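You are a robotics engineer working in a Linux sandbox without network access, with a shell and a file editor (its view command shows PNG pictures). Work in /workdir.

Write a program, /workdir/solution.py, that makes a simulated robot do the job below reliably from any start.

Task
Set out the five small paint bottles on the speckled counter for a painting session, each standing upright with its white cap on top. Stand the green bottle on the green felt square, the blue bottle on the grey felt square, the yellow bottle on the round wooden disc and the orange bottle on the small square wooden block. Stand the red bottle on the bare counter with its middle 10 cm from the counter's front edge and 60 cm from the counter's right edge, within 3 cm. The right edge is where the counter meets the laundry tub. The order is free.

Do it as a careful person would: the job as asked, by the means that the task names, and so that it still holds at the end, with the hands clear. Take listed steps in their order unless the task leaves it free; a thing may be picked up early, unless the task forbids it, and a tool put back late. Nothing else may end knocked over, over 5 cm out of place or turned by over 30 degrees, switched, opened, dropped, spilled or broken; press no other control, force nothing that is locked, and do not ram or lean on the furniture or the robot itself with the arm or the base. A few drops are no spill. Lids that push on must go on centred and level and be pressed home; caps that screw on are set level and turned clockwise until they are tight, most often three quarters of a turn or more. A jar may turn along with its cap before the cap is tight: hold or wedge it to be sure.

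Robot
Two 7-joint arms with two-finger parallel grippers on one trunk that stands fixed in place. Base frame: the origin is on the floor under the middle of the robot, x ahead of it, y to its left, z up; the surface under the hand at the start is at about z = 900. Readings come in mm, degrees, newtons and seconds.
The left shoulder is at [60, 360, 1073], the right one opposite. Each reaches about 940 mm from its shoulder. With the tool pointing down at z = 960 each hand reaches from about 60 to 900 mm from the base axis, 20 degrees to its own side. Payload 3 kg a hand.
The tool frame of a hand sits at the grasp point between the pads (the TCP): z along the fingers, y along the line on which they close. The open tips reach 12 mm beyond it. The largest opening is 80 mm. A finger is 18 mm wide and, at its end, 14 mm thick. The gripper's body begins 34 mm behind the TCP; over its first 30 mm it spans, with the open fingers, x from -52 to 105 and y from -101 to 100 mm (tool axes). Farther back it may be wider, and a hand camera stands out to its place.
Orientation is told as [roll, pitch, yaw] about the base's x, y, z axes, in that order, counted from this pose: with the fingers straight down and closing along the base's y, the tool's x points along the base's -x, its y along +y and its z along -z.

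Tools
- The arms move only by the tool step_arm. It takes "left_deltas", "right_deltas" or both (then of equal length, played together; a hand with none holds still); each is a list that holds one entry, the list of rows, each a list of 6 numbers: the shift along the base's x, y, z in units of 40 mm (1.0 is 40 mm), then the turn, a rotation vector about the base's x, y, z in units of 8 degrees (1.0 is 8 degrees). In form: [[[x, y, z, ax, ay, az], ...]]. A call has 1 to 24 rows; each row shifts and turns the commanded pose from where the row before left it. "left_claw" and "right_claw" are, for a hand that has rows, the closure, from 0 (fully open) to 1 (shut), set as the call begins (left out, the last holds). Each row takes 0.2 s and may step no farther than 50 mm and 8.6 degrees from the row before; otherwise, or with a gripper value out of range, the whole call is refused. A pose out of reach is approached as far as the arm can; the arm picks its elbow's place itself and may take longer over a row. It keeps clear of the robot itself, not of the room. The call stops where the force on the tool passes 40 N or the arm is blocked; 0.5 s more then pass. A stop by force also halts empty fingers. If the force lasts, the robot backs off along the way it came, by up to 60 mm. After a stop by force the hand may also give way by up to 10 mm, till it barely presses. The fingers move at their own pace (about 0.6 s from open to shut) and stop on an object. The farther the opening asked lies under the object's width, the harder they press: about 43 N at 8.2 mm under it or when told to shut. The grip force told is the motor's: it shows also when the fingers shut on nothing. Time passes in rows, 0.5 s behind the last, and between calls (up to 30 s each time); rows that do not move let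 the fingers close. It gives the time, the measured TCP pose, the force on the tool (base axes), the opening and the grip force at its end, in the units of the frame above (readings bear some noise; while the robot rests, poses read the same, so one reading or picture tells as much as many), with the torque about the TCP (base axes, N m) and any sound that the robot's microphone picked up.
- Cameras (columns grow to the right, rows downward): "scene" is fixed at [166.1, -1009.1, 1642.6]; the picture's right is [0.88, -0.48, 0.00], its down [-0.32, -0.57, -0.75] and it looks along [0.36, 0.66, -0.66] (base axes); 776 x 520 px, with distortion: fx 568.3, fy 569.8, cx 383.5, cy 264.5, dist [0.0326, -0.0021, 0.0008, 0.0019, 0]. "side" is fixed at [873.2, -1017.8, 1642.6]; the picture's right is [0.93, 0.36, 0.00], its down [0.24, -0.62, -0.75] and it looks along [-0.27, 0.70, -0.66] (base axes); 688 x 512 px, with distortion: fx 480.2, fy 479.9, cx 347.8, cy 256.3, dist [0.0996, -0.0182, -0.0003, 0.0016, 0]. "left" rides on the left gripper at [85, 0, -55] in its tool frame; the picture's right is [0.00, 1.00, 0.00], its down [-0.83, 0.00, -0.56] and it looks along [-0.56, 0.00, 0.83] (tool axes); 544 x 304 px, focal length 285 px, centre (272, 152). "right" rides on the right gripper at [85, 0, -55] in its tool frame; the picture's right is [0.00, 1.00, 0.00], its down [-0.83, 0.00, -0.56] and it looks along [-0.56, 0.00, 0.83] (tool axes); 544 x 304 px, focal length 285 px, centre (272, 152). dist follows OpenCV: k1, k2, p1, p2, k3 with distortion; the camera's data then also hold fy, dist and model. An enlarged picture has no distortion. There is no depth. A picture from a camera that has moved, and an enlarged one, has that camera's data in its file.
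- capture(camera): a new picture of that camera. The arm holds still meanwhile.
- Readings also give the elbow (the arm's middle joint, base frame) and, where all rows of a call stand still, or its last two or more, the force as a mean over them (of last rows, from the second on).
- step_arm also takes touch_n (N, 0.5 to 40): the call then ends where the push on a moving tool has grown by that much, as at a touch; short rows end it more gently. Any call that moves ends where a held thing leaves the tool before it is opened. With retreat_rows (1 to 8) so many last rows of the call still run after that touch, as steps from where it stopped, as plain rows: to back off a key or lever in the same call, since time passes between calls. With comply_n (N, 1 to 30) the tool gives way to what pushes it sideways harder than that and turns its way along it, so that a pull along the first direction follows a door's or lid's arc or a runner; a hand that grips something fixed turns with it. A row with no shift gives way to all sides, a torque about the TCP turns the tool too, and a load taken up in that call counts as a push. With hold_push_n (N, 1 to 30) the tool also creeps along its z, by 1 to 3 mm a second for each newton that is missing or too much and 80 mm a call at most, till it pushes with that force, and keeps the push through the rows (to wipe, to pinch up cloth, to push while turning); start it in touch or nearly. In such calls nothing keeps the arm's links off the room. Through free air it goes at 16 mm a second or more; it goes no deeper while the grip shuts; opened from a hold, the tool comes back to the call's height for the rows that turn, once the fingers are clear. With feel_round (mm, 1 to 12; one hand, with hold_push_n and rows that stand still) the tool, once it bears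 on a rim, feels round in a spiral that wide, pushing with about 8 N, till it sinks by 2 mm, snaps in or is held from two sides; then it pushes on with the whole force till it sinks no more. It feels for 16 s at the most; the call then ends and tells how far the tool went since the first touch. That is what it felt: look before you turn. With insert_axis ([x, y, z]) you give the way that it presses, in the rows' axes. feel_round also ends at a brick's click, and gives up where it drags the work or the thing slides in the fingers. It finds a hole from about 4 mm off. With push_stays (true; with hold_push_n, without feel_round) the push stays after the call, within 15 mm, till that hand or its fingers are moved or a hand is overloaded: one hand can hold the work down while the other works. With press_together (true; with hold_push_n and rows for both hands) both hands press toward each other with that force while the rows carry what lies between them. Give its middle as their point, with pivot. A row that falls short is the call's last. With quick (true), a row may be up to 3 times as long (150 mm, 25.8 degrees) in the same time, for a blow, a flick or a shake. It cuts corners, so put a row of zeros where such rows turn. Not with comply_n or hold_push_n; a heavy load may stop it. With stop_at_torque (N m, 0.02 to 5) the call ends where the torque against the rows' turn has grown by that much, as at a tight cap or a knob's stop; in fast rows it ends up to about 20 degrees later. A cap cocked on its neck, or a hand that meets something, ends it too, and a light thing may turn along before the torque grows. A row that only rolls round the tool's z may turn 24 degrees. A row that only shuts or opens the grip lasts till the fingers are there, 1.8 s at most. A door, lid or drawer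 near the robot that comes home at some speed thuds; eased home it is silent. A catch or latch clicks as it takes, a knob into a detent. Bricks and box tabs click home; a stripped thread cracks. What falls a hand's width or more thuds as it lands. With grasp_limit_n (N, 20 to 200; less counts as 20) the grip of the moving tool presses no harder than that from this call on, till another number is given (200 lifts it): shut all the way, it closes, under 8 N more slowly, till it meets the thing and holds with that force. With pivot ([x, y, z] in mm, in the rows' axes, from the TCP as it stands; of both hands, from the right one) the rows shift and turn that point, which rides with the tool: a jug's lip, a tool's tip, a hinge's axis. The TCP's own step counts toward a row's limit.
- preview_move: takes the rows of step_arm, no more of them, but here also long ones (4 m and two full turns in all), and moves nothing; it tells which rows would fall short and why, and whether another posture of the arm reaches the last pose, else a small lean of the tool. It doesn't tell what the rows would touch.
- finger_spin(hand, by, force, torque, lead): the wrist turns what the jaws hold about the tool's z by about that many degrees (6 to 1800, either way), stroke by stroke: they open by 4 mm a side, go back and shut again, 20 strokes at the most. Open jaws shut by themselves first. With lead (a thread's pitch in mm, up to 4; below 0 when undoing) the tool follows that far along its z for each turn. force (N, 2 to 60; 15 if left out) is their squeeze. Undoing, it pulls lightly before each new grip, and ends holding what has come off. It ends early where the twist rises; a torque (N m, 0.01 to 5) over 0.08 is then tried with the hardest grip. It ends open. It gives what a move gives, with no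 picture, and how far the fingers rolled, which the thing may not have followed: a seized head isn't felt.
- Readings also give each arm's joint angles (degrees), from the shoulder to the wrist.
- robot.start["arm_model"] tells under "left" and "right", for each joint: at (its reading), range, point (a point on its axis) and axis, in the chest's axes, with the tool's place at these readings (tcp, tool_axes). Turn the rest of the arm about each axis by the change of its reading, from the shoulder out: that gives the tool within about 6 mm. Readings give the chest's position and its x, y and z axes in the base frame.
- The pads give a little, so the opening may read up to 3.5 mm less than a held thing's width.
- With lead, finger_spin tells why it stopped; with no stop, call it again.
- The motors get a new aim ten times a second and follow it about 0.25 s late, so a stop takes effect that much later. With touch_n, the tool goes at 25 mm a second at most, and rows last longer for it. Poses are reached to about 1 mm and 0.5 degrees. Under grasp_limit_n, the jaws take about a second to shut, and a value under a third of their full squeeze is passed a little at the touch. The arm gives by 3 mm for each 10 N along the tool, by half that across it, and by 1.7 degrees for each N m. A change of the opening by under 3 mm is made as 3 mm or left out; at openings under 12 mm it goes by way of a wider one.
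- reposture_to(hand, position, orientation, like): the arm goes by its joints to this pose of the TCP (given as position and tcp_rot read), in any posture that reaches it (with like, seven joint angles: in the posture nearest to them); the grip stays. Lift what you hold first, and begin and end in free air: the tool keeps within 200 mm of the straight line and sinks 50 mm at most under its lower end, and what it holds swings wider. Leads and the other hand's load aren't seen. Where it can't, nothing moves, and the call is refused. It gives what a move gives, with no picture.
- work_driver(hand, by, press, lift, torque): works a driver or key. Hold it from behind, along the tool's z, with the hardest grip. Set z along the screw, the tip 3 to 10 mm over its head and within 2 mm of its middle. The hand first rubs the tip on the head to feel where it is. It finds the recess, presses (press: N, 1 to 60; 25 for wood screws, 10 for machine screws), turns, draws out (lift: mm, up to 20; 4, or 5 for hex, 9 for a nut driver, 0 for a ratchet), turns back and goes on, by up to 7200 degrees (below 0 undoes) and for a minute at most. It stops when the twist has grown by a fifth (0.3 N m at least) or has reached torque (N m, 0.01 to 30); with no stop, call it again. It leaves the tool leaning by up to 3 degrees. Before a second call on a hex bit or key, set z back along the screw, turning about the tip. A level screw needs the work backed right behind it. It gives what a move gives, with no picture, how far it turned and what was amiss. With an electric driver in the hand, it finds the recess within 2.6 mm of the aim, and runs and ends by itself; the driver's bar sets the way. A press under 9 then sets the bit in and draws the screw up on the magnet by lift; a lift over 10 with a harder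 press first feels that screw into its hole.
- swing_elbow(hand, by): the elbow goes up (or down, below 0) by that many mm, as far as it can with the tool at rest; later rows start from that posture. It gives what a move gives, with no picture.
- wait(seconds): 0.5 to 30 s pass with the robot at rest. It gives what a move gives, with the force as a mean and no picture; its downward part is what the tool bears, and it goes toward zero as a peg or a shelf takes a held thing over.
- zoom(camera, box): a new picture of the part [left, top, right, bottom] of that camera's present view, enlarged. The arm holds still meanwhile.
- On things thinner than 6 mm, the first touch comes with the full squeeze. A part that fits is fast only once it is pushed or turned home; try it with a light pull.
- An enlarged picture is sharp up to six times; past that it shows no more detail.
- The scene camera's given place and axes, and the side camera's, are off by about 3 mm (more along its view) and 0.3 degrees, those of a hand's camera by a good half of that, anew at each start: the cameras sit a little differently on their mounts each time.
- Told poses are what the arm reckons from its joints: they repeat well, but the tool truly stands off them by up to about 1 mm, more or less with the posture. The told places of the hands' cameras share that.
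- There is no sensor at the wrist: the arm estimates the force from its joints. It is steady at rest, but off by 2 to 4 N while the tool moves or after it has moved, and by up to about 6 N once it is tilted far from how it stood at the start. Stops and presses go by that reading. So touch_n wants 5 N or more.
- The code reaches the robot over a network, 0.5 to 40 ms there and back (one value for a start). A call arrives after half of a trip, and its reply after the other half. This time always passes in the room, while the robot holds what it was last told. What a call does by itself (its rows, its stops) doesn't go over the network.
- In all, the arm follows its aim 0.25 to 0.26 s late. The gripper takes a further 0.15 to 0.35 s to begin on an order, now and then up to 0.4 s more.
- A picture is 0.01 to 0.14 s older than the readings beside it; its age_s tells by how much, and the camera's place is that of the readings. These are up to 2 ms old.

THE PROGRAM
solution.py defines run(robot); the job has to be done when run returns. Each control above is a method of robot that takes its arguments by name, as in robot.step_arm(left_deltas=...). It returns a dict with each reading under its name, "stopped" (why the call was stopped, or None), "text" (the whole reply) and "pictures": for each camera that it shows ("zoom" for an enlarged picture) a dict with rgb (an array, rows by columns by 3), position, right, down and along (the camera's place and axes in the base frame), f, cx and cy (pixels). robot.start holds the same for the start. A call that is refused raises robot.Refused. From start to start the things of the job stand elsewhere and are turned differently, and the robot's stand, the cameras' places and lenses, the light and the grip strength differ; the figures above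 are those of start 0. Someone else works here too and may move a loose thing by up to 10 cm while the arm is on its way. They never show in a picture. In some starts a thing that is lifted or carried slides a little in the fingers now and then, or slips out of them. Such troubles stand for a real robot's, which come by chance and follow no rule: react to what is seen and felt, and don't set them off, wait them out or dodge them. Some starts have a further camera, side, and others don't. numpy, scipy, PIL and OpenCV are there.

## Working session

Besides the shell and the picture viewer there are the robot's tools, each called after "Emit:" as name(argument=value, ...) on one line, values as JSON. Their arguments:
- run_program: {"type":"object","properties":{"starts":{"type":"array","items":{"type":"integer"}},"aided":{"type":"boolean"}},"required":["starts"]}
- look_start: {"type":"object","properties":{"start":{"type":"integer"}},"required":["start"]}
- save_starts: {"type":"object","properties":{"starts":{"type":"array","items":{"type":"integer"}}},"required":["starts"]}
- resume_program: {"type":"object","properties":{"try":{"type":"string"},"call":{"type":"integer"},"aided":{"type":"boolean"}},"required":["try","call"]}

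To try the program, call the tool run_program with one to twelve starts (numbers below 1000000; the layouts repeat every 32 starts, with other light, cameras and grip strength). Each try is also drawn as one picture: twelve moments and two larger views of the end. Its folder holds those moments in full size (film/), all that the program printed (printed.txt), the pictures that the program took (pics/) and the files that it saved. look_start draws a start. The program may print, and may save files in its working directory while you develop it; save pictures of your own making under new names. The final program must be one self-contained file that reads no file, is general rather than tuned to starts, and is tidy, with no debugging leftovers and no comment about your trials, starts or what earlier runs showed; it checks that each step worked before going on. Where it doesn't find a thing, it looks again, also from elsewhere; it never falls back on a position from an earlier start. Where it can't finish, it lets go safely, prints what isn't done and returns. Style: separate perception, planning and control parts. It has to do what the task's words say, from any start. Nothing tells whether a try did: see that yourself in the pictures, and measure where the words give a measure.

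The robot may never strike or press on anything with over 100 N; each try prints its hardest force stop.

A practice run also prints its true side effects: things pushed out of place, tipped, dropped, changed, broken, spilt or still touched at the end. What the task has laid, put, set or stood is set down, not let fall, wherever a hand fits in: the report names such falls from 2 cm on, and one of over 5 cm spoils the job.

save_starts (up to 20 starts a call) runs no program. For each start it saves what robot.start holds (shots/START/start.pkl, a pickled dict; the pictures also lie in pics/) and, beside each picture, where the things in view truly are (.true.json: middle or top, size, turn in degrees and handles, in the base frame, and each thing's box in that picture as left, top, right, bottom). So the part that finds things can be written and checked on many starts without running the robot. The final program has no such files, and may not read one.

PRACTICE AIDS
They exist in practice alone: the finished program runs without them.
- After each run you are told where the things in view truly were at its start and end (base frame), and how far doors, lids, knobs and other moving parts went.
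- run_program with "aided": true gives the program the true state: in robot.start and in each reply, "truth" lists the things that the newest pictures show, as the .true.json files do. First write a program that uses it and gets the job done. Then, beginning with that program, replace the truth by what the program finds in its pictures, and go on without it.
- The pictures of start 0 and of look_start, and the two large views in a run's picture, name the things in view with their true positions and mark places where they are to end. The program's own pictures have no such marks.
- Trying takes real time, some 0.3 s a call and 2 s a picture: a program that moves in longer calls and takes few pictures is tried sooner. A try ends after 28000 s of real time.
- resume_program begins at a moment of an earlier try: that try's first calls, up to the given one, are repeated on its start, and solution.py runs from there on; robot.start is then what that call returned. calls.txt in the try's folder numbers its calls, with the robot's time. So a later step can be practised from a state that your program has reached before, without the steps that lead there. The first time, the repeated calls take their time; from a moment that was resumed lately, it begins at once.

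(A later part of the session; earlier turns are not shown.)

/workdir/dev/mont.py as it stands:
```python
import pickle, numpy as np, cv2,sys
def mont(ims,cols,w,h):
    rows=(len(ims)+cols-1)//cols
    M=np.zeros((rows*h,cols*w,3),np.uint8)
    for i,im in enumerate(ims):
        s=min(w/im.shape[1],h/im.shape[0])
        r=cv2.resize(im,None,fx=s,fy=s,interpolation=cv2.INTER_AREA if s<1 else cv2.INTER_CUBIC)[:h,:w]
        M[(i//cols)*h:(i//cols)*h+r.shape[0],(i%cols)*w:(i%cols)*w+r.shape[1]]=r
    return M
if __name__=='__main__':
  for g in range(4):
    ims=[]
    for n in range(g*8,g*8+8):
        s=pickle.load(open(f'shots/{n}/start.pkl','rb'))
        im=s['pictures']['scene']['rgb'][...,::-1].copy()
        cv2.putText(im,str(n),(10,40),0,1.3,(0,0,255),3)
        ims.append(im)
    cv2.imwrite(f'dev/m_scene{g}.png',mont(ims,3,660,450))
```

```bash
cd /workdir; cat > dev/tab2.py <<'E'
import pickle, json, glob, numpy as np, cv2
im=np.full((700,2000,3),255,np.uint8)
P=lambda u,v:(int((1400-v)*1.5),int(650-u*1.5))
for v in range(100,1400,100): cv2.line(im,P(0,v),P(420,v),(220,220,220)); cv2.putText(im,str(v),P(-20,v),0,.5,(0,0,0))
for u in range(0,420,100): cv2.line(im,P(u,100),P(u,1400),(220,220,220))
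cols={'paint bottle':(0,0,0),'felt patch':(0,180,0),'printing block':(200,0,0),'wooden blank':(0,140,255)}
seen={}
for n in range(32):
    th={}
    for f in glob.glob(f'shots/{n}/pics/*.true.json'):
        for t in json.load(open(f))['things']:
            th[(t['name'],tuple(t.get('centre',t.get('top'))))]=t
    c=[t for t in th.values() if t['name']=='dye counter top'][0]
    a=np.radians(c['yaw']+90); X=np.array([np.cos(a),np.sin(a)]);Y=np.array([-X[1],X[0]])
    o=np.array(c['top'][:2])-120*X-620*Y   # corner
    if n<8 or a!=0: print(n,'corner',o,'robot in counter frame',-o@X,-o@Y)
    B=[];G=[]
    for t in th.values():
        if 'centre' not in t: continue
        p=np.array(t['centre'][:2])-o; u,v=p@X,p@Y
        if t['name'] in cols:
            cv2.circle(im,P(u,v),4,cols[t['name']],-1)
            (B if t['name']=='paint bottle' else G).append((u,v,t['name']))
        else: seen.setdefault(t['name'],[]).append((round(u),round(v),t['centre'][2],t.get('size')))
    G.append((100,600,'redgoal'))
    A=B+G
    d=sorted((round(np.hypot(a[0]-b[0],a[1]-b[1])),a[2][:7],b[2][:7]) for i,a in enumerate(A) for b in A[i+1:])
    print(n,d[:4])
for k,v in seen.items():
    print(k,v[0],np.ptp(np.array([x[:3] for x in v]),axis=0))
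    cv2.putText(im,k,P(*v[0][:2]),0,.4,(0,0,255)); cv2.circle(im,P(*v[0][:2]),3,(0,0,255))
cv2.drawMarker(im,P(100,600),(0,0,255),0,30,2)
cv2.imwrite('dev/lay.png',im)
E
python3 dev/tab2.py
```

```text
0 corner [ 530. -780.] robot in counter frame -530.0 780.0
0 [(67, 'paint b', 'redgoal'), (68, 'paint b', 'printin'), (73, 'paint b', 'paint b'), (86, 'paint b', 'redgoal')]
1 corner [ 530. -780.] robot in counter frame -530.0 780.0
1 [(61, 'paint b', 'redgoal'), (72, 'paint b', 'redgoal'), (93, 'paint b', 'paint b'), (100, 'paint b', 'printin')]
2 corner [ 480. -730.] robot in counter frame -480.0 730.0
2 [(44, 'paint b', 'redgoal'), (72, 'paint b', 'redgoal'), (78, 'paint b', 'paint b'), (91, 'paint b', 'felt pa')]
3 corner [ 480. -680.] robot in counter frame -480.0 680.0
3 [(68, 'paint b', 'redgoal'), (72, 'paint b', 'redgoal'), (80, 'paint b', 'paint b'), (82, 'paint b', 'felt pa')]
4 corner [-212.25901808 -890.55339059] robot in counter frame -479.62655044619225 779.8061325481598
4 [(54, 'paint b', 'redgoal'), (72, 'paint b', 'redgoal'), (75, 'printin', 'redgoal'), (77, 'paint b', 'paint b')]
5 corner [ 530. -680.] robot in counter frame -530.0 680.0
5 [(67, 'paint b', 'redgoal'), (71, 'printin', 'redgoal'), (75, 'paint b', 'redgoal'), (85, 'paint b', 'paint b')]
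6 corner [ 480. -680.] robot in counter frame -480.0 680.0
6 [(83, 'paint b', 'paint b'), (86, 'paint b', 'redgoal'), (92, 'paint b', 'redgoal'), (100, 'paint b', 'wooden ')]
7 corner [ 480. -730.] robot in counter frame -480.0 730.0
7 [(60, 'paint b', 'redgoal'), (65, 'paint b', 'redgoal'), (85, 'paint b', 'paint b'), (91, 'paint b', 'felt pa')]
8 [(68, 'paint b', 'redgoal'), (80, 'paint b', 'redgoal'), (88, 'paint b', 'felt pa'), (92, 'paint b', 'felt pa')]
9 [(63, 'paint b', 'redgoal'), (71, 'paint b', 'redgoal'), (89, 'paint b', 'paint b'), (90, 'paint b', 'printin')]
10 [(63, 'paint b', 'paint b'), (72, 'paint b', 'redgoal'), (86, 'paint b', 'redgoal'), (93, 'paint b', 'wooden ')]
11 [(45, 'paint b', 'redgoal'), (73, 'paint b', 'redgoal'), (88, 'paint b', 'printin'), (94, 'paint b', 'paint b')]
12 [(54, 'paint b', 'redgoal'), (62, 'paint b', 'redgoal'), (70, 'paint b', 'paint b'), (80, 'paint b', 'felt pa')]
13 [(72, 'paint b', 'redgoal'), (84, 'paint b', 'paint b'), (88, 'paint b', 'printin'), (93, 'paint b', 'felt pa')]
14 corner [-212.25901808 -890.55339059] robot in counter frame -479.62655044619225 779.8061325481598
14 [(68, 'paint b', 'paint b'), (75, 'paint b', 'redgoal'), (84, 'printin', 'redgoal'), (89, 'paint b', 'felt pa')]
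15 [(62, 'paint b', 'paint b'), (77, 'paint b', 'printin'), (81, 'paint b', 'redgoal'), (98, 'paint b', 'redgoal')]
16 [(72, 'paint b', 'redgoal'), (86, 'paint b', 'redgoal'), (91, 'paint b', 'felt pa'), (91, 'paint b', 'paint b')]
17 [(70, 'paint b', 'redgoal'), (81, 'paint b', 'paint b'), (101, 'paint b', 'redgoal'), (102, 'paint b', 'printin')]
18 [(76, 'paint b', 'redgoal'), (84, 'paint b', 'printin'), (96, 'paint b', 'redgoal'), (112, 'paint b', 'paint b')]
19 [(77, 'paint b', 'felt pa'), (96, 'paint b', 'redgoal'), (98, 'paint b', 'felt pa'), (102, 'paint b', 'wooden ')]
20 [(48, 'paint b', 'redgoal'), (65, 'paint b', 'redgoal'), (83, 'paint b', 'felt pa'), (85, 'paint b', 'paint b')]
21 [(81, 'paint b', 'paint b'), (86, 'paint b', 'redgoal'), (93, 'paint b', 'redgoal'), (94, 'paint b', 'printin')]
22 corner [-212.25901808 -890.55339059] robot in counter frame -479.62655044619225 779.8061325481598
22 [(72, 'paint b', 'redgoal'), (86, 'paint b', 'redgoal'), (91, 'paint b', 'paint b'), (101, 'paint b', 'felt pa')]
23 [(69, 'paint b', 'redgoal'), (80, 'paint b', 'redgoal'), (93, 'paint b', 'paint b'), (103, 'felt pa', 'printin')]
24 [(68, 'paint b', 'redgoal'), (81, 'paint b', 'redgoal'), (86, 'paint b', 'felt pa'), (86, 'paint b', 'printin')]
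25 [(72, 'paint b', 'printin'), (79, 'paint b', 'paint b'), (79, 'paint b', 'printin'), (82, 'paint b', 'redgoal')]
26 [(66, 'paint b', 'printin'), (72, 'paint b', 'redgoal'), (79, 'paint b', 'redgoal'), (86, 'paint b', 'felt pa')]
27 [(64, 'paint b', 'redgoal'), (72, 'paint b', 'redgoal'), (85, 'paint b', 'paint b'), (85, 'paint b', 'printin')]
28 [(83, 'paint b', 'paint b'), (87, 'paint b', 'felt pa'), (90, 'paint b', 'wooden '), (91, 'paint b', 'redgoal')]
29 [(66, 'printin', 'redgoal'), (74, 'paint b', 'paint b'), (86, 'paint b', 'redgoal'), (86, 'paint b', 'redgoal')]
30 [(79, 'paint b', 'paint b'), (84, 'paint b', 'felt pa'), (86, 'paint b', 'redgoal'), (94, 'paint b', 'wooden ')]
31 [(84, 'paint b', 'paint b'), (85, 'paint b', 'printin'), (86, 'paint b', 'redgoal'), (95, 'paint b', 'redgoal')]
hot plate dial (177, 410, 939.0, None) [0. 0. 0.]
magnifier light (82, 1186, 969.0, [101.0, 115.0, 137.0]) [1. 1. 0.]
dye pot (330, 460, 1035.0, [262.0, 179.0, 105.0]) [1. 0. 0.]
magnifier light switch (82, 1192, 920.0, None) [1. 1. 0.]
batik wax pot dial (272, 1020, 932.0, None) [0. 0. 0.]
spare battery (200, 1170, 925.0, [14.0, 14.0, 50.0]) [1. 0. 0.]
dye jug (90, 260, 972.0, [173.0, 120.0, 145.0]) [0. 0. 0.]
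hot plate (322, 460, 941.0, [260.0, 265.0, 82.0]) [0. 0. 0.]
ultrasonic cleaner start key (274, 740, 942.0, None) [0. 0. 0.]
ultrasonic cleaner lid (360, 790, 999.0, None) [1. 0. 0.]
ultrasonic cleaner (348, 790, 948.0, [164.0, 175.0, 95.0]) [0. 0. 0.]
flat battery (200, 1210, 925.0, [14.0, 14.0, 50.0]) [0. 0. 0.]
batik wax pot (355, 1020, 955.0, [130.0, 140.0, 110.0]) [0. 0. 0.]
```

View /workdir/dev/lay.png

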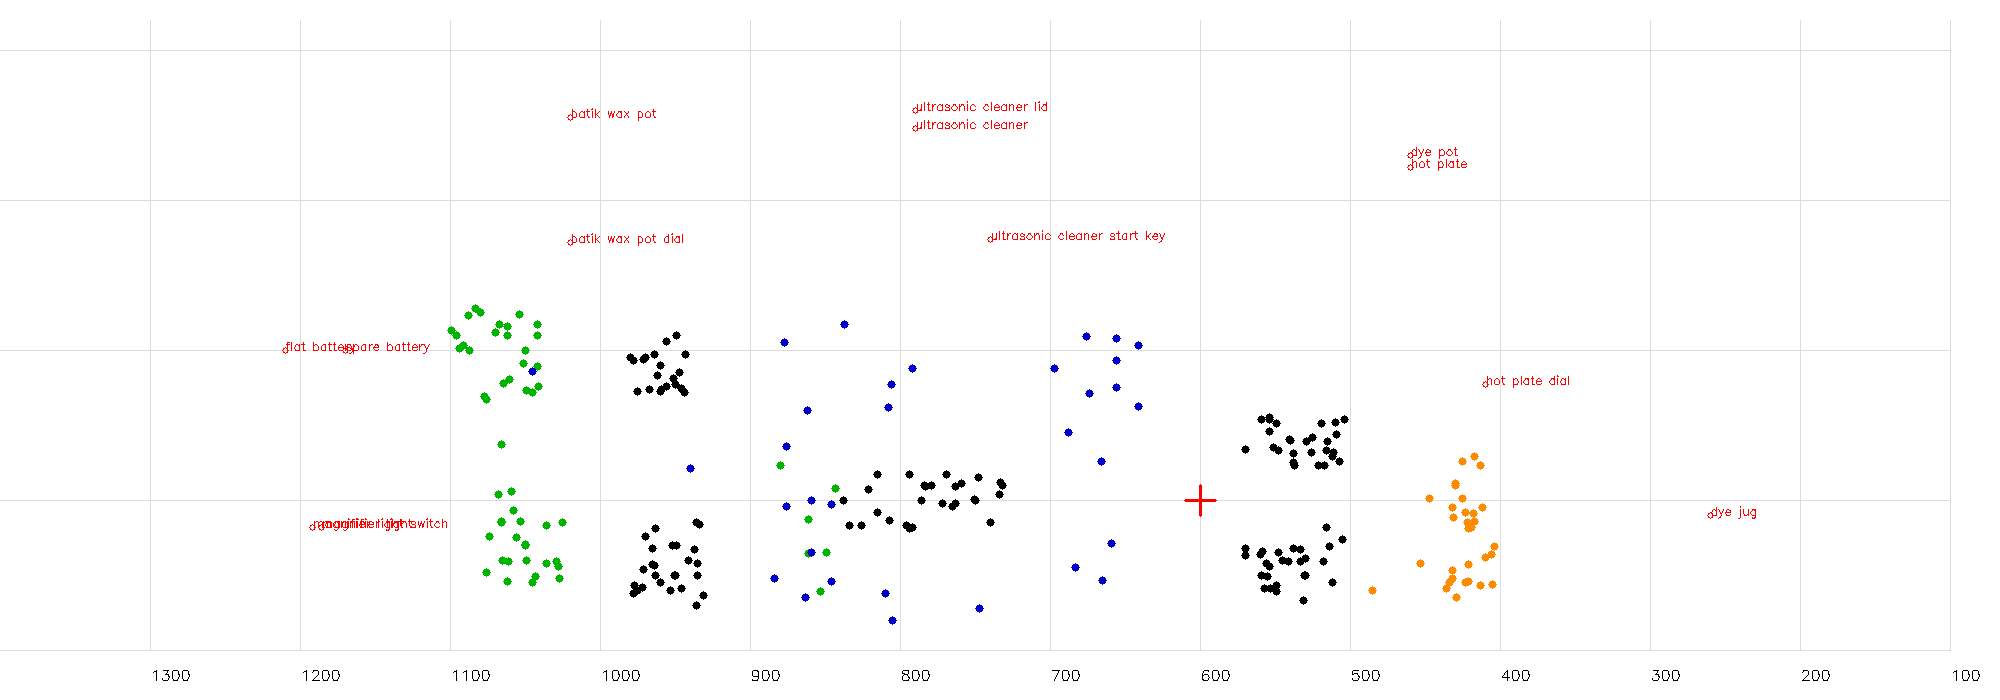

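```bash
cd /workdir; cat > solution.py <<'E'
import numpy as np, cv2, pickle, time
from scipy.spatial.transform import Rotation as Rot
R0=np.diag([-1.,1,-1])
def pose(r,h):
    return np.array(r[h+'_position']), Rot.from_euler('xyz',r[h+'_tcp_rot'],degrees=True)
def run(robot):
    st={'r':robot.start}
    def move(h,p,rot,**k):
        p0,r0=pose(st['r'],h)
        d=np.array(p)-p0; w=(rot*r0.inv()).as_rotvec(degrees=True)
        n=int(max(1,np.ceil(np.linalg.norm(d)/40),np.ceil(np.linalg.norm(w)/8)))
        rows=[list(np.r_[d/40/n,w/8/n])]*n
        t=time.time()
        r=robot.step_arm(**{h+'_deltas':[rows]},**k); st['r']=r
        print('move',h,p,r[h+'_position'],r[h+'_tcp_rot'],r['stopped'],list(r['pictures']),r['clock'],time.time()-t)
        return r
    E=lambda *a:Rot.from_euler('xyz',a,degrees=True)
    print(robot.start.keys()); print(robot.start['truth'] if 'truth' in robot.start else None)
    r=move('right',[540,-250,1100],E(0,0,0)); print(r['text']); print(r.keys())
    z=robot.zoom(camera='right',box=[0,0,544,304]); print(z['text']); print({k:(v if k!='rgb' else v.shape) for k,v in z['pictures']['zoom'].items()})
    z=robot.zoom(camera='right',box=[180,20,360,160]); print({k:(v if k!='rgb' else v.shape) for k,v in z['pictures']['zoom'].items()})
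    z=robot.zoom(camera='side',box=[290,100,450,320]); print({k:(v if k!='rgb' else v.shape) for k,v in z['pictures']['zoom'].items()})
    z=robot.zoom(camera='scene',box=[250,100,470,300]); print({k:(v if k!='rgb' else v.shape) for k,v in z['pictures']['zoom'].items()})
    p=robot.preview_move(right_deltas=[[[0,-10,0,0,0,0],[10,0,0,0,0,0]]]); print(p)
    r=move('right',[430,-250,1000],E(0,-30,0))
    z=robot.zoom(camera='right',box=[160,0,400,304])
    z=robot.zoom(camera='side',box=[180,100,420,320])
    r=move('right',[500,-250,1250],E(0,0,0))
    r=move('right',[500,-700,1250],E(0,15,0))
    z=robot.capture(camera='right'); print(z['text'])
    r=move('left',[500,200,1300],E(0,20,0))
    z=robot.capture(camera='left')
E
```

```text
(no output)
```

Emit:
run_program(starts=[0], aided=true)

```text
start 0: the program ran to its end; ended at 9 s after 14 calls; force stops 0; side effects: none; picture: runs/004_start0/film.png
truly, at the start (base frame, mm): paint bottle middle [560.0, 156.0, 949.0], turned 81.0 degrees; felt patch middle [702.0, 265.0, 903.0], turned 2.0 degrees; paint bottle middle [720.0, 180.0, 949.0], turned 0.0 degrees; felt patch middle [586.0, 248.0, 903.0], turned -74.0 degrees; paint bottle middle [580.0, -250.0, 949.0], turned 0.0 degrees; wooden blank middle [631.0, -333.0, 904.0], turned 46.0 degrees; paint bottle middle [653.0, -243.0, 949.0], turned 62.0 degrees; printing block middle [630.0, 79.0, 912.0], turned -173.0 degrees; paint bottle middle [611.0, 14.0, 949.0], turned 166.0 degrees; dye counter top top [650.0, -160.0, 900.0], turned -90.0 degrees; hot plate dial middle [707.0, -370.0, 939.0], turned to 0.0 degrees (shut 0.0, open 160.0); magnifier light middle [612.0, 406.0, 969.0], turned -90.0 degrees; dye pot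 middle [860.0, -320.0, 1035.0], turned -90.0 degrees; magnifier light switch middle [612.0, 412.0, 920.0], turned to -10.0 degrees (shut -10.0, open 10.0); batik wax pot dial middle [802.0, 240.0, 932.0], turned to 0.0 degrees (shut 0.0, open 140.0); spare battery middle [730.0, 390.0, 925.0], turned 0.0 degrees
truly, at the end (base frame, mm): paint bottle middle [560.0, 156.0, 949.0], turned 81.0 degrees; felt patch middle [702.0, 265.0, 903.0], turned 2.0 degrees; paint bottle middle [720.0, 180.0, 949.0], turned 0.0 degrees; felt patch middle [586.0, 248.0, 903.0], turned -74.0 degrees; paint bottle middle [580.0, -250.0, 949.0], turned 0.0 degrees; wooden blank middle [631.0, -333.0, 904.0], turned 46.0 degrees; paint bottle middle [653.0, -243.0, 949.0], turned 62.0 degrees; printing block middle [630.0, 79.0, 912.0], turned -173.0 degrees; paint bottle middle [611.0, 14.0, 949.0], turned 166.0 degrees; dye counter top top [650.0, -160.0, 900.0], turned -90.0 degrees; wool wash bottle pump middle [778.0, -725.0, 1070.0], slid to -0.0 (shut 0.0, open 16.0); sponge middle [600.0, -710.0, 916.0]; dye jug middle [620.0, -520.0, 972.0], turned -90.0 degrees; wool wash bottle middle [790.0, -725.0, 969.0], turned -90.0 degrees; magnifier light middle [612.0, 406.0, 969.0], turned -90.0 degrees; magnifier light switch middle [612.0, 412.0, 920.0], turned to -10.0 degrees (shut -10.0, open 10.0)
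truly, parts that move: hot plate dial turns from 0 (shut) to 160 (open) degrees: 0 at the start, 0 to 0 on the way, 0 at the end; magnifier light switch turns from -10 (shut) to 10 (open) degrees: -10 at the start, -10 to -10 on the way, -10 at the end; batik wax pot dial turns from 0 (shut) to 140 (open) degrees: 0 at the start, 0 to 0 on the way, 0 at the end; wool wash bottle pump slides from 0 (shut) to 16 (open) mm: -0 at the start, -0 to -0 on the way, -0 at the end
'size': [80.0, 80.0, 6.0], 'yaw': -74.0, 'tilt': 0, 'foot_top_z': [900.0, 906.0]}, {'name': 'paint bottle', 'centre': [580.0, -250.0, 949.0], 'size': [33.0, 33.0, 98.0], 'yaw': 0.0, 'tilt': 0, 'foot_top_z': [900.0, 998.0]}, {'name': 'wooden blank', 'centre': [631.0, -333.0, 904.0], 'size': [76.0, 76.0, 8.0], 'yaw': 46.0, 'tilt': 0, 'foot_top_z': [900.0, 908.0]}, {'name': 'paint bottle', 'centre': [653.0, -243.0, 949.0], 'size': [33.0, 33.0, 98.0], 'yaw': 62.0, 'tilt': 0, 'foot_top_z': [900.0, 998.0]}, {'name': 'printing block', 'centre': [630.0, 79.0, 912.0], 'size': [50.0, 50.0, 24.0], 'yaw': -173.0, 'tilt': 0, 'foot_top_z': [900.0, 924.0]}, {'name': 'paint bottle', 'centre': [611.0, 14.0, 949.0], 'size': [33.0, 33.0, 98.0], 'yaw': 166.0, 'tilt': 0, 'foot_top_z': [900.0, 998.0]}, {'name': 'dye counter top', 'top': [650.0, -160.0, 900.0], 'size': [1160.0, 200.0], 'yaw': -90.0}, {'name': 'hot plate dial', 'centre': [707.0, -370.0, 939.0], 'handles': [[704.0, -370.0, 939.0]], 'moves': 'turns', 'axis': [1.0, 0.0, 0.0], 'pivot': [720.0, -370.0, 939.0], 'now': 0.0, 'shut_open': [0.0, 160.0]}, {'name': 'dye jug', 'centre': [620.0, -520.0, 972.0], 'size': [173.0, 120.0, 145.0], 'yaw': -90.0, 'tilt': 0, 'foot_top_z': [900.0, 1045.0], 'handles': [[620.0, -600.0, 980.0]]}, {'name': 'magnifier light', 'centre': [612.0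, 406.0, 969.0], 'size': [101.0, 115.0, 137.0], 'yaw': -90.0, 'tilt': 0, 'foot_top_z': [900.0, 1037.0]}, {'name': 'magnifier light switch', 'centre': [612.0, 412.0, 920.0], 'handles': [[620.0, 412.0, 926.0]], 'moves': 'turns', 'axis': [0.0, 1.0, 0.0], 'pivot': [612.0, 412.0, 918.0], 'now': -10.0, 'shut_open': [-10.0, 10.0]}, {'name': 'batik wax pot dial', 'centre': [802.0, 240.0, 932.0], 'handles': [[799.0, 240.0, 932.0]], 'moves': 'turns', 'axis': [1.0, 0.0, 0.0], 'pivot': [815.0, 240.0, 932.0], 'now': 0.0, 'shut_open': [0.0, 140.0]}, {'name': 'dye pot', 'centre': [860.0, -320.0, 1035.0], 'size': [262.0, 179.0, 105.0], 'yaw': -90.0, 'tilt': 0, 'foot_top_z': [982.0, 1087.0], 'handles': [[860.0, -195.0, 1070.0], [860.0, -445.0, 1070.0]]}], 'pictures': {}}
move right [430, -250, 1000] [430.3, -250.1, 1000.5] [0.3, -30.0, -0.3] None [] 2.9 1.4978704452514648
move right [500, -250, 1250] [500.4, -250.0, 1250.4] [0.1, -0.1, 0.3] None [] 4.9 2.055171012878418
move right [500, -700, 1250] [499.8, -699.8, 1249.8] [0.0, 14.9, 0.1] None [] 7.8 2.898509979248047
taken
move left [500, 200, 1300] [499.4, 200.0, 1300.0] [0.0, 19.7, 0.0] None [] 9.1 1.3787574768066406
```

```bash
cd /workdir/runs/004_start0; ls -R . | head -60; cat calls.txt; cut -c1-1500 printed.txt | head -60
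```

```text
.:
calls.txt
film
film.png
pics
printed.txt
solution.py

./film:
00_0s.png
01_0s.png
02_0s.png
03_8s.png
04_8s.png
05_8s.png
06_8s.png
07_8s.png
08_8s.png
09_9s.png
10_9s.png
11_9s.png

./pics:
000_left.json
000_left.png
000_right.json
000_right.png
000_scene.json
000_scene.png
000_side.json
000_side.png
002_zoom.json
002_zoom.png
003_zoom.json
003_zoom.png
004_zoom.json
004_zoom.png
005_zoom.json
005_zoom.png
008_zoom.json
008_zoom.png
009_zoom.json
009_zoom.png
013_right.json
013_right.png
015_left.json
015_left.png
1 1.4 s step_arm
2 1.4 s zoom
3 1.4 s zoom
4 1.4 s zoom
5 1.5 s zoom
6 1.5 s preview_move
7 2.9 s step_arm
8 2.9 s zoom
9 2.9 s zoom
10 4.9 s step_arm
11 7.8 s step_arm
12 7.8 s capture
13 9.1 s step_arm
14 9.1 s capture
dict_keys(['stopped', 'text', 'clock', 'left_position', 'left_tcp_rot', 'left_wrist_force', 'left_torque', 'left_width', 'left_gripper_force', 'left_joint angles', 'left_elbow', 'right_position', 'right_tcp_rot', 'right_wrist_force', 'right_torque', 'right_width', 'right_gripper_force', 'right_joint angles', 'right_elbow', 'chest position', 'chest axes', 'truth', 'pictures', 'arm_model'])
[{'name': 'paint bottle', 'centre': [560.0, 156.0, 949.0], 'size': [33.0, 33.0, 98.0], 'yaw': 81.0, 'tilt': 0, 'foot_top_z': [900.0, 998.0]}, {'name': 'felt patch', 'centre': [702.0, 265.0, 903.0], 'size': [80.0, 80.0, 6.0], 'yaw': 2.0, 'tilt': 0, 'foot_top_z': [900.0, 906.0]}, {'name': 'paint bottle', 'centre': [720.0, 180.0, 949.0], 'size': [33.0, 33.0, 98.0], 'yaw': 0.0, 'tilt': 0, 'foot_top_z': [900.0, 998.0]}, {'name': 'felt patch', 'centre': [586.0, 248.0, 903.0], 'size': [80.0, 80.0, 6.0], 'yaw': -74.0, 'tilt': 0, 'foot_top_z': [900.0, 906.0]}, {'name': 'paint bottle', 'centre': [580.0, -250.0, 949.0], 'size': [33.0, 33.0, 98.0], 'yaw':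 0.0, 'tilt': 0, 'foot_top_z': [900.0, 998.0]}, {'name': 'wooden blank', 'centre': [631.0, -333.0, 904.0], 'size': [76.0, 76.0, 8.0], 'yaw': 46.0, 'tilt': 0, 'foot_top_z': [900.0, 908.0]}, {'name': 'paint bottle', 'centre': [653.0, -243.0, 949.0], 'size': [33.0, 33.0, 98.0], 'yaw': 62.0, 'tilt': 0, 'foot_top_z': [900.0, 998.0]}, {'name': 'printing block', 'centre': [630.0, 79.0, 912.0], 'size': [50.0, 50.0, 24.0], 'yaw': -173.0, 'tilt': 0, 'foot_top_z': [900.0, 924.0]}, {'name': 'paint bottle', 'centre': [611.0, 14.0, 949.0], 'size': [33.0, 33.0, 98.0], 'yaw': 166.0, 'tilt': 0, 'foot_top_z': [900.0, 998.0]}, {'name': 'dye counter top', 'top': [650.0, -160.0, 900.0], 'size': [1160.0, 200.0], 'yaw': -90.0}, {'name': 'hot plate dial', 'centre': [707.0, -370.0, 939.0], 'handles': [[704.0, -370.0, 939.0]], 'moves': 'turns', 'axis': [1.0, 0.0,
move right [540, -250, 1100] [539.5, -250.6, 1099.5] [-0.1, 0.0, 0.0] None [] 1.4 1.5443487167358398
clock: 1.4
left_position: [556.3, 199.3, 1153.1]
left_tcp_rot: [0.0, 0.1, -0.1]
left_wrist_force: [0.3, 0.1, 0.5]
left_torque: [-0.06, -0.06, 0.03]
left_width: 80.0
left_gripper_force: 0.1
left_joint angles: [10.6, -7.1, 7.0, 114.5, 0.9, 72.7, 17.1]
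left_elbow: [100.0, 342.0, 1397.0]
right_position: [539.5, -250.6, 1099.5]
right_tcp_rot: [-0.1, 0.0, 0.0]
right_wrist_force: [-0.7, -0.2, -0.8]
right_torque: [0.08, -0.02, -0.03]
right_width: 80.0
right_gripper_force: 0.1
right_joint angles: [8.6, -10.8, 4.1, 126.5, 0.7, 64.3, 12.3]
right_elbow: [81.2, -350.9, 1399.0]
right joints allow a turn about the tool's z of: [110.0, -220.0]
chest position: [0.0, -0.0, 1073.1]
chest axes: [[1.0, 0.0, -0.0001], [0.0, 1.0, 0.0], [0.0001, 0.0, 1.0]]
dict_keys(['stopped', 'text', 'clock', 'left_position', 'left_tcp_rot', 'left_wrist_force', 'left_torque', 'left_width', 'left_gripper_force', 'left_joint angles', 'left_elbow', 'right_position', 'right_tcp_rot', 'right_wrist_force', 'right_torque', 'right_width', 'right_gripper_force', 'right_joint angles', 'right_elbow', "right joints allow a turn about the tool's z of", 'chest position', 'chest axes', 'truth', 'pictures'])
1.00 times; it has an f, cx and cy of its own
{'position': array([ 454.6, -250.2, 1155.4]), 'right': array([ 3.e-04,  1.e+00, -3.e-03]), 'down': array([0.8265, 0.0015, 0.5629]), 'along': array([ 0.5629, -0.0027, -0.8265]), 'f': 285.2, 'cx': 272.0, 'cy': 152.0, 'age_s': 0.021, 'rgb': (304, 544, 3)}
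{'position': array([ 454.6, -250.2, 1155.5]), 'right': array([ 3.0e-04,  1.0e+00, -3.1e-03]), 'down': array([0.8265, 0.0015, 0.563 ]), 'along': array([ 0.563 , -0.0027, -0.8265]), 'f': 619.3, 'cx': 276.3, 'cy': 286.6, 'age_s': 0.041, 'rgb': (304, 544, 3)}
{'position': array([  873.2, -1017.8,  1642.6]), 'right': array([0.9333, 0.359 , 0.    ]), 'down': array([ 0.2378, -0.6182, -0.7492]), 'along': array([-0.269 ,  0.6992, -0.6624]), 'f': 1120.7, 'cx': 292.7, 'cy': 361.0, 'age_s': 0.02, 'rgb': (510, 688, 3)}
{'position': array([  166.1, -1009.1,  1642.6]), 'right': array([ 0.8759, -0.4825,  0.    ]), 'down': array([-0.3164, -0.5744, -0.7549]), 'along': array([ 0.3643,  0.6613, -0.6558]), 'f': 1482.3, 'cx': 449.2, 'cy': 426.9, 'age_s': 0.045, 'rgb': (519, 776, 3)}
{'stopped': None, 'text': 'right hand would fall short: row 2 (row 2: the arm is stretched; short by 169.0 mm and 0.0 degrees; no clear posture reaches the last pose from here)', 'right hand would fall short': 'row 2 (row 2: the arm is stretched; short by 169.0 mm and 0.0 degrees; no clear posture reaches the last pose from here)', 'truth': [{'name': 'paint bottle', 'centre': [560.0, 156.0, 949.0], 'size': [33.0, 33.0, 98.0], 'yaw': 81.0, 'tilt': 0, 'foot_top_z': [900.0, 998.0]}, {'name': 'felt patch', 'centre': [702.0, 265.0, 903.0], 'size': [80.0, 80.0, 6.0], 'yaw': 2.0, 'tilt': 0, 'foot_top_z': [900.0, 906.0]}, {'name': 'paint bottle', 'centre': [720.0, 180.0, 949.0], 'size': [33.0, 33.0, 98.0], 'yaw': 0.0, 'tilt': 0, 'foot_top_z': [900.0, 998.0]}, {'name': 'felt patch', 'centre': [586.0, 248.0, 903.0], 'size': [80.0, 80.0, 6.0], 'yaw': -74.0, 'tilt': 0, 'foot_top_z': [900.0, 906.0]}, {'name': 'paint bottle', 'centre': [580.0, -250.0, 949.0], 'size': [33.0, 33.0, 98.0], 'yaw': 0.0, 'tilt': 0, 'foot_top_z': [900.0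, 998.0]}, {'name': 'wooden blank', 'centre': [631.0, -333.0, 904.0], 'size': [76.0, 76.0, 8.0], 'yaw': 46.0, 'tilt': 0, 'foot_top_z': [900.0, 908.0]}, {'name': 'paint bottle', 'centre': [653.0, -243.0, 949.0], 'size': [33.0, 33.0, 98.0], 'yaw': 62.0, 'tilt': 0, 'foot_top_z': [900.0, 998.0]}, {'name': 'printing block', 'centre': [630.0, 79.0, 912.0], 'size': [50.0, 50.0, 24.0], 'yaw': -173.0, 'tilt': 0, 'foot_top_z': [900.0, 924.0]}, {'name': 'paint bottle', 'centr
move right [430, -250, 1000] [430.3, -250.1, 1000.5] [0.3, -30.0, -0.3] None [] 2.9 1.4978704452514648
move right [500, -250, 1250] [500.4, -250.0, 1250.4] [0.1, -0.1, 0.3] None [] 4.9 2.055171012878418
move right [500, -700, 1250] [499.8, -699.8, 1249.8] [0.0, 14.9, 0.1] None [] 7.8 2.898509979248047
taken
move left [500, 200, 1300] [499.4, 200.0, 1300.0] [0.0, 19.7, 0.0] None [] 9.1 1.3787574768066406
```

View /workdir/runs/004_start0/film.png

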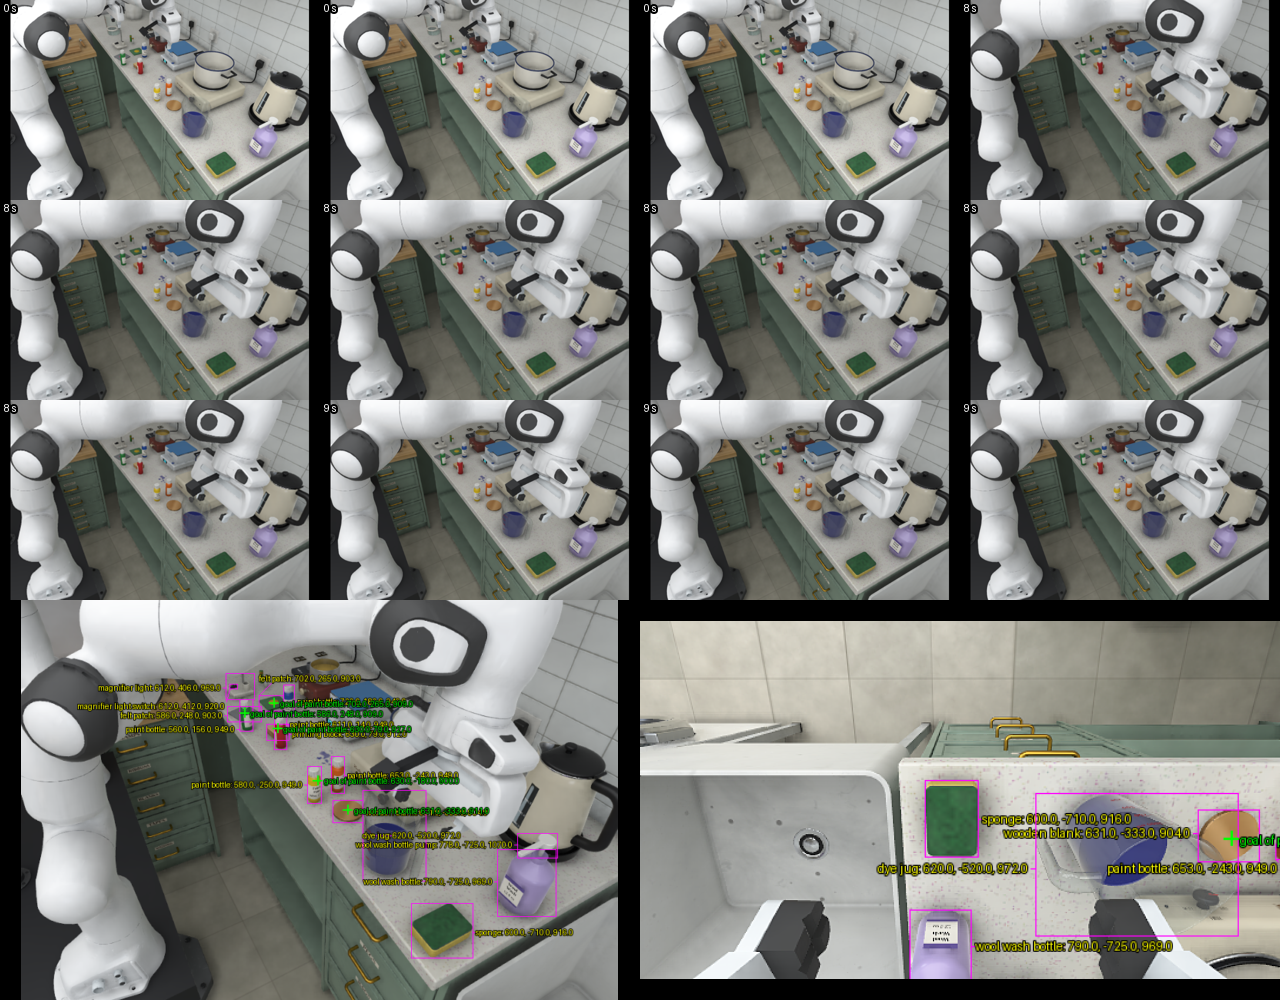

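```bash
cd /workdir; cat > dev/sheet.py <<'E'
import sys,glob; sys.path.insert(0,'/workdir/dev')
from mont import *
out=sys.argv[1]; cols=int(sys.argv[2]); w=int(sys.argv[3]); h=int(sys.argv[4])
ims=[]
for f in sys.argv[5:]:
    im=cv2.imread(f); cv2.putText(im,f.split('/')[-1][:-4],(5,18),0,.6,(0,0,255),2); ims.append(im)
cv2.imwrite(out,mont(ims,cols,w,h))
E
P=runs/004_start0/pics; python3 dev/sheet.py dev/s.png 3 660 490 $P/002_zoom.png $P/003_zoom.png $P/004_zoom.png $P/005_zoom.png $P/008_zoom.png $P/009_zoom.png $P/013_right.png $P/015_left.png
```

```text
(no output)
```

View /workdir/dev/s.png

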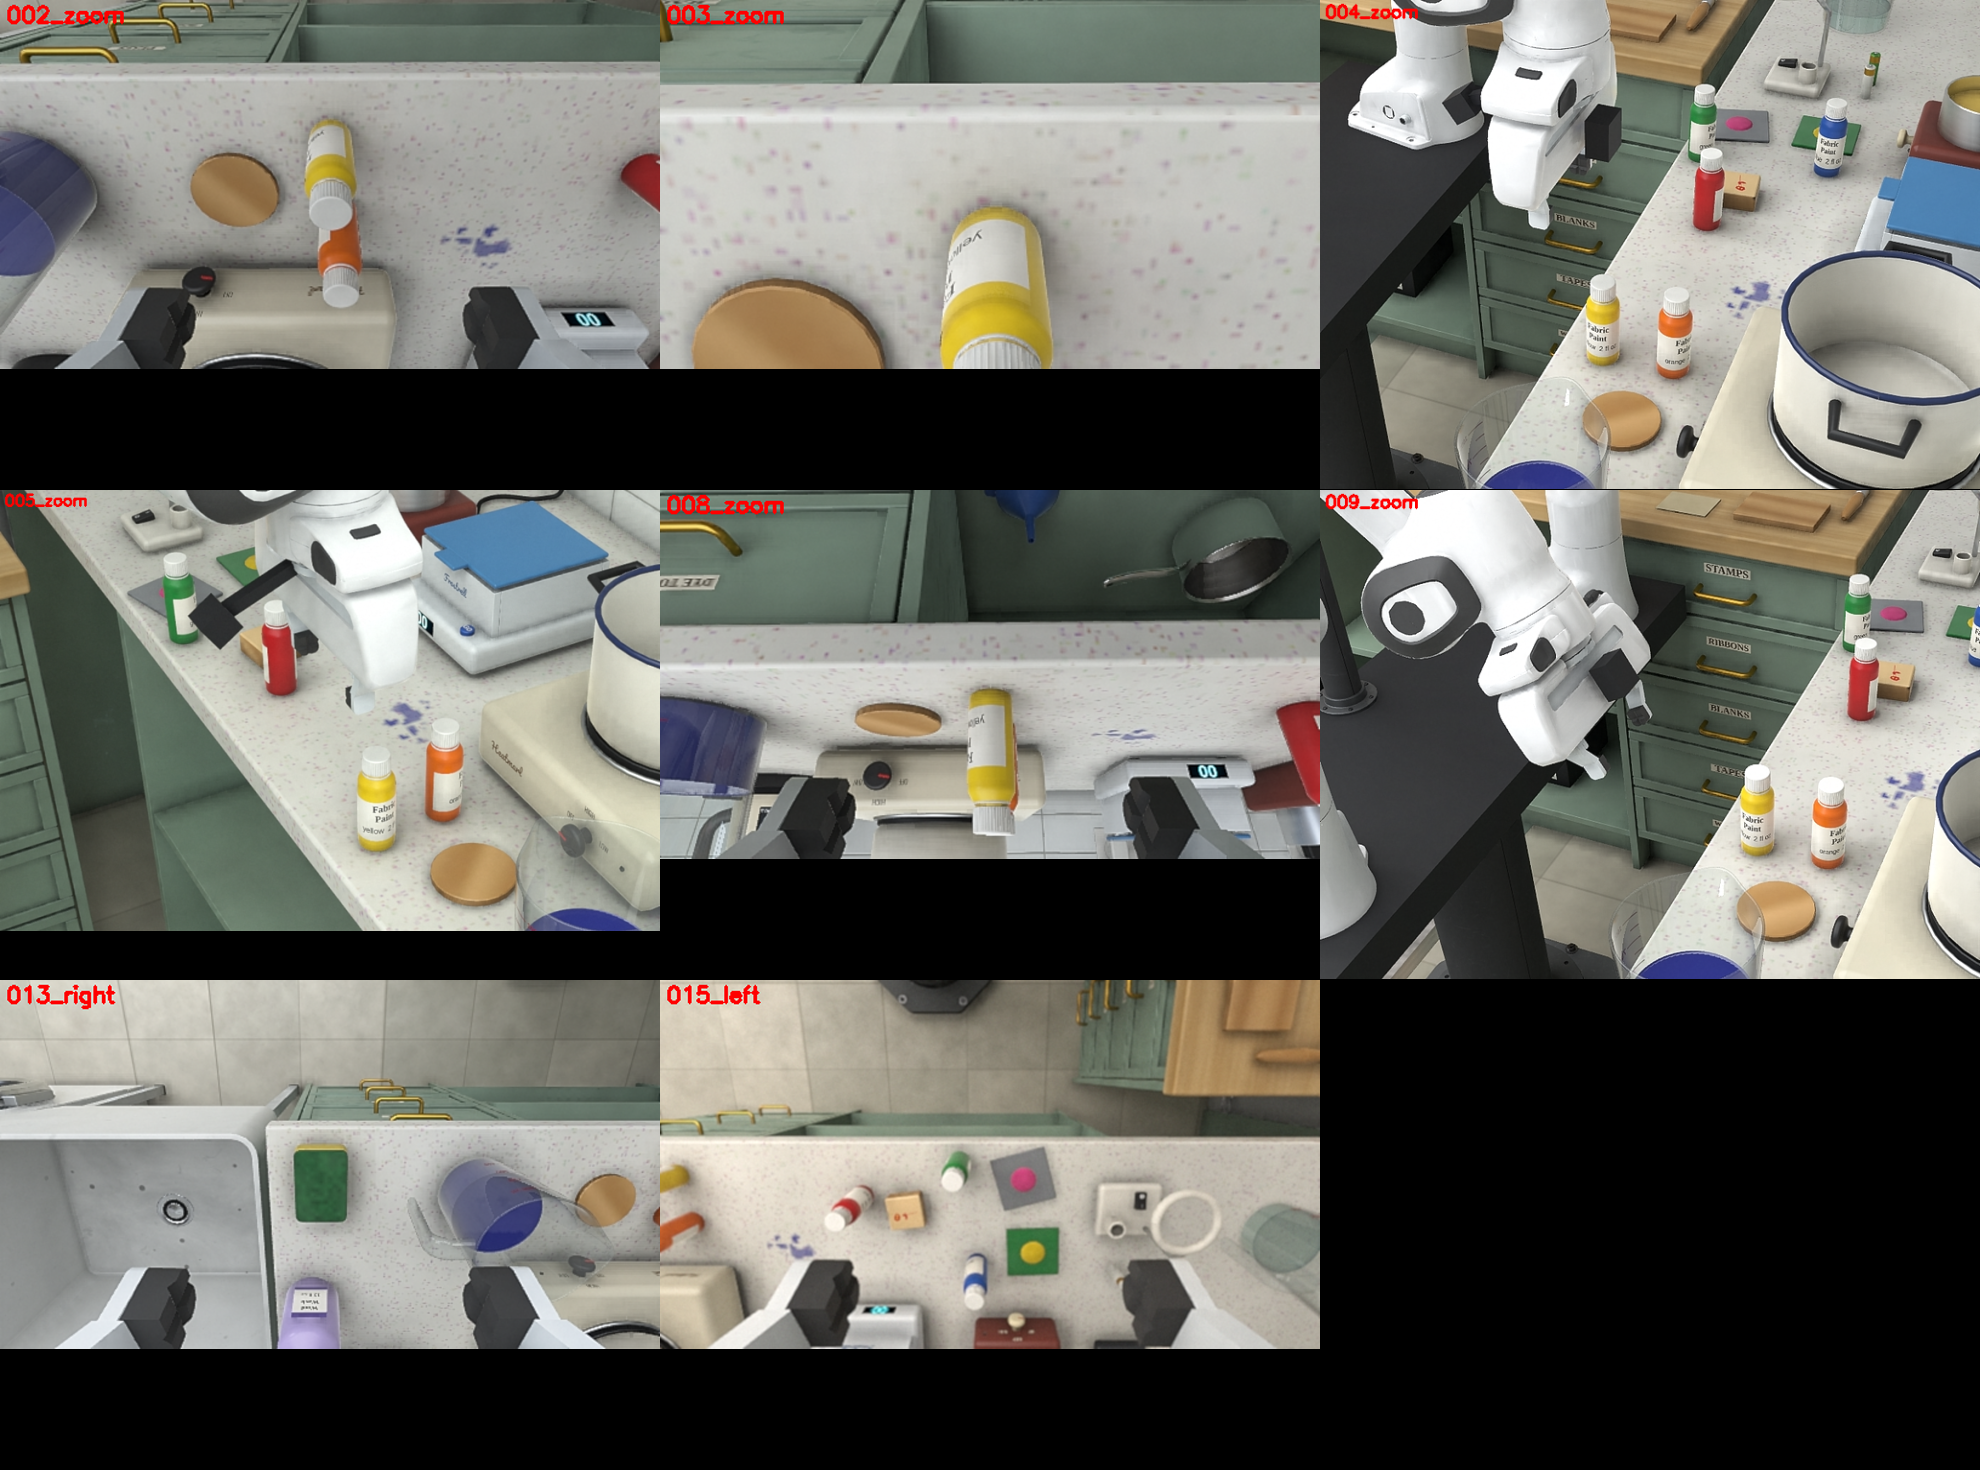

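```bash
cd /workdir; cat > solution.py <<'E'
import numpy as np, cv2, pickle, time
from scipy.spatial.transform import Rotation as Rot
E=lambda *a:Rot.from_euler('xyz',a,degrees=True)
def pose(r,h):
    return np.array(r[h+'_position']), E(*r[h+'_tcp_rot'])
def run(robot):
    st={'r':robot.start}
    def move(h,p,rot,step=40,**k):
        p0,r0=pose(st['r'],h)
        d=np.array(p)-p0; w=(rot*r0.inv()).as_rotvec(degrees=True)
        n=int(min(24,max(1,np.ceil(np.linalg.norm(d)/step),np.ceil(np.linalg.norm(w)/8))))
        rows=[list(np.r_[d/40/n,w/8/n])]*n
        r=robot.step_arm(**{h+'_deltas':[rows]},**k); st['r']=r
        err=np.linalg.norm(np.array(r[h+'_position'])-p)
        print('  move',h,np.round(p),'err %.1f'%err,r['stopped'],'w',r[h+'_width'],'F',r[h+'_wrist_force'],r[h+'_gripper_force'],r['clock'],[l for l in r['text'].split('\n') if 'sound' in l or 'short' in l or 'heard' in l])
        return r
    T=robot.start['truth']
    c=[t for t in T if t['name']=='dye counter top'][0]
    a=np.radians(c['yaw']+90); X=np.array([np.cos(a),np.sin(a)]);Y=np.array([-X[1],X[0]]); A=np.degrees(a)
    o=np.array(c['top'][:2])-120*X-620*Y
    W=lambda u,v,z:np.r_[o+u*X+v*Y,z]
    UV=lambda p:np.array([(np.array(p[:2])-o)@X,(np.array(p[:2])-o)@Y])
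    B=[t for t in T if t['name']=='paint bottle']; F=[t for t in T if t['name']=='felt patch']
    print(len(B),len(F))
    th=dict(zip(['green','blue','yellow','orange','red'],B)); th.update(gf=F[0],yf=F[1],disc=[t for t in T if t['name']=='wooden blank'][0],block=[t for t in T if t['name']=='printing block'][0])
    def look(h,tag=''):
        r=robot.capture(camera=h)
        seen=[t for t in r['truth'] if t['name'] in('paint bottle','felt patch','wooden blank','printing block')]
        from scipy.optimize import linear_sum_assignment as L
        ks=list(th); C=np.array([[ (np.linalg.norm(np.array(t['centre'])-th[k]['centre'])**.5+(0 if t['name']==th[k]['name'] else 999)-(15 if k==st.get('held') and np.linalg.norm(np.array(t['centre'])-st['r'][h+'_position'])<70 else 0)) for k in ks] for t in seen]).reshape(len(seen),len(ks))
        for i,j in zip(*L(C)):
            k=ks[j]; d=np.array(seen[i]['centre'])-th[k]['centre']
            if k==st.get('held'): print('   HELD',tag,k,np.round(np.array(seen[i]['centre'])-st['r'][h+'_position'],1),'tilt',seen[i].get('tilt'))
            elif np.linalg.norm(d)>2: print('   MOVED',tag,k,d,seen[i].get('tilt'),'t',r['clock'],'hand dist',np.round(np.array(st['r'][h+'_position'])-th[k]['centre']))
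            th[k]=seen[i]
    obst=[(330,460,92),(330,570,35),(90,260,62),(82,1186,70)]
    def yaw_for(p,me):
        best=None
        for y in range(-90,91,15):
            R=E(0,0,y).as_matrix()[:2,:2]
            body=np.array([(x,yy) for x in(-31,0,31) for yy in np.linspace(-101,101,11)]+[(52,-25),(52,25),(-105,-20),(-105,20),(-70,0)])@R.T+UV(p)
            fin=np.array([(x,yy) for x in(-10,10) for yy in(-55,-30,30,55)])@R.T+UV(p)
            cl=min(np.linalg.norm(body-np.array(q[:2]),axis=1).min()-q[2] for q in obst)
            cf=min(np.linalg.norm(fin-UV(th[k]['centre']),axis=1).min()-16 for k in ['green','blue','yellow','orange','red'] if k!=me)
            s=min(cl,cf*2,30)-abs(y)*.03
            if best is None or s>best[0]: best=(s,y)
        return E(0,0,best[1]+A)
    sh={'left':np.array([60,360]),'right':np.array([60,-360])}
    park={'left':[380,480,1250],'right':[380,-480,1250]}
    if A<-10: park['right']=[150,-700,1250]
    last=None
    for b,g,zg in [('yellow','disc',908),('green','gf',906),('blue','yf',906),('red',None,900),('orange','block',924)]:
        goal=lambda: np.array(th[g]['centre'][:2]) if g else W(100,600,0)[:2]
        h=min(sh,key=lambda h:max(np.linalg.norm(sh[h]-goal()),np.linalg.norm(sh[h]-th[b]['centre'][:2])))
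        ot='left' if h=='right' else 'right'
        print('==',b,h)
        if last!=h: move(ot,park[ot],E(0,0,0))
        last=h
        p=np.array(th[b]['centre']); R=yaw_for(p,b)
        move(h,[p[0],p[1],1150],R,**{h+'_claw':0.25}); look(h,'hi')
        for z in (1080,1025):
            p=np.array(th[b]['centre']); R=yaw_for(p,b)
            move(h,[p[0],p[1],z],R); look(h,'z%d'%z)
        p=np.array(th[b]['centre'])
        if th[b]['tilt']>10: print('fallen');  move(h,[p[0],p[1],1150],R); continue
        move(h,[p[0],p[1],984],R,step=15); look(h,'around')
        r=move(h,[p[0],p[1],984],R,**{h+'_claw':1.0}); r=move(h,[p[0],p[1],984],R)
        st['held']=b; look(h,'shut')
        move(h,[p[0],p[1],1015],R,step=20); look(h,'lift30')
        move(h,[p[0],p[1],1110],R,step=30); look(h,'lifted')
        q=goal(); R=yaw_for(q,b)
        r=move(h,[q[0],q[1],1110],R,step=30); look(h,'carried')
        q=goal(); R=yaw_for(q,b)
        r=move(h,[q[0],q[1],zg+84+30],R,step=30); look(h,'lowered')
        if r[h+'_width']>10:
            q=goal()
            r=move(h,[q[0],q[1],zg+84-6],R,step=3,touch_n=6); look(h,'touched')
        pp=np.array(r[h+'_position'])
        r=move(h,pp,R,**{h+'_claw':0.3}); r=move(h,pp,R)
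        move(h,[pp[0],pp[1],1150],R); look(h,'after'); st['held']=None
        print('RESULT',b,np.array(th[b]['centre'])-np.r_[goal(),zg+49],th[b]['tilt'])
E
```

```text
(no output)
```

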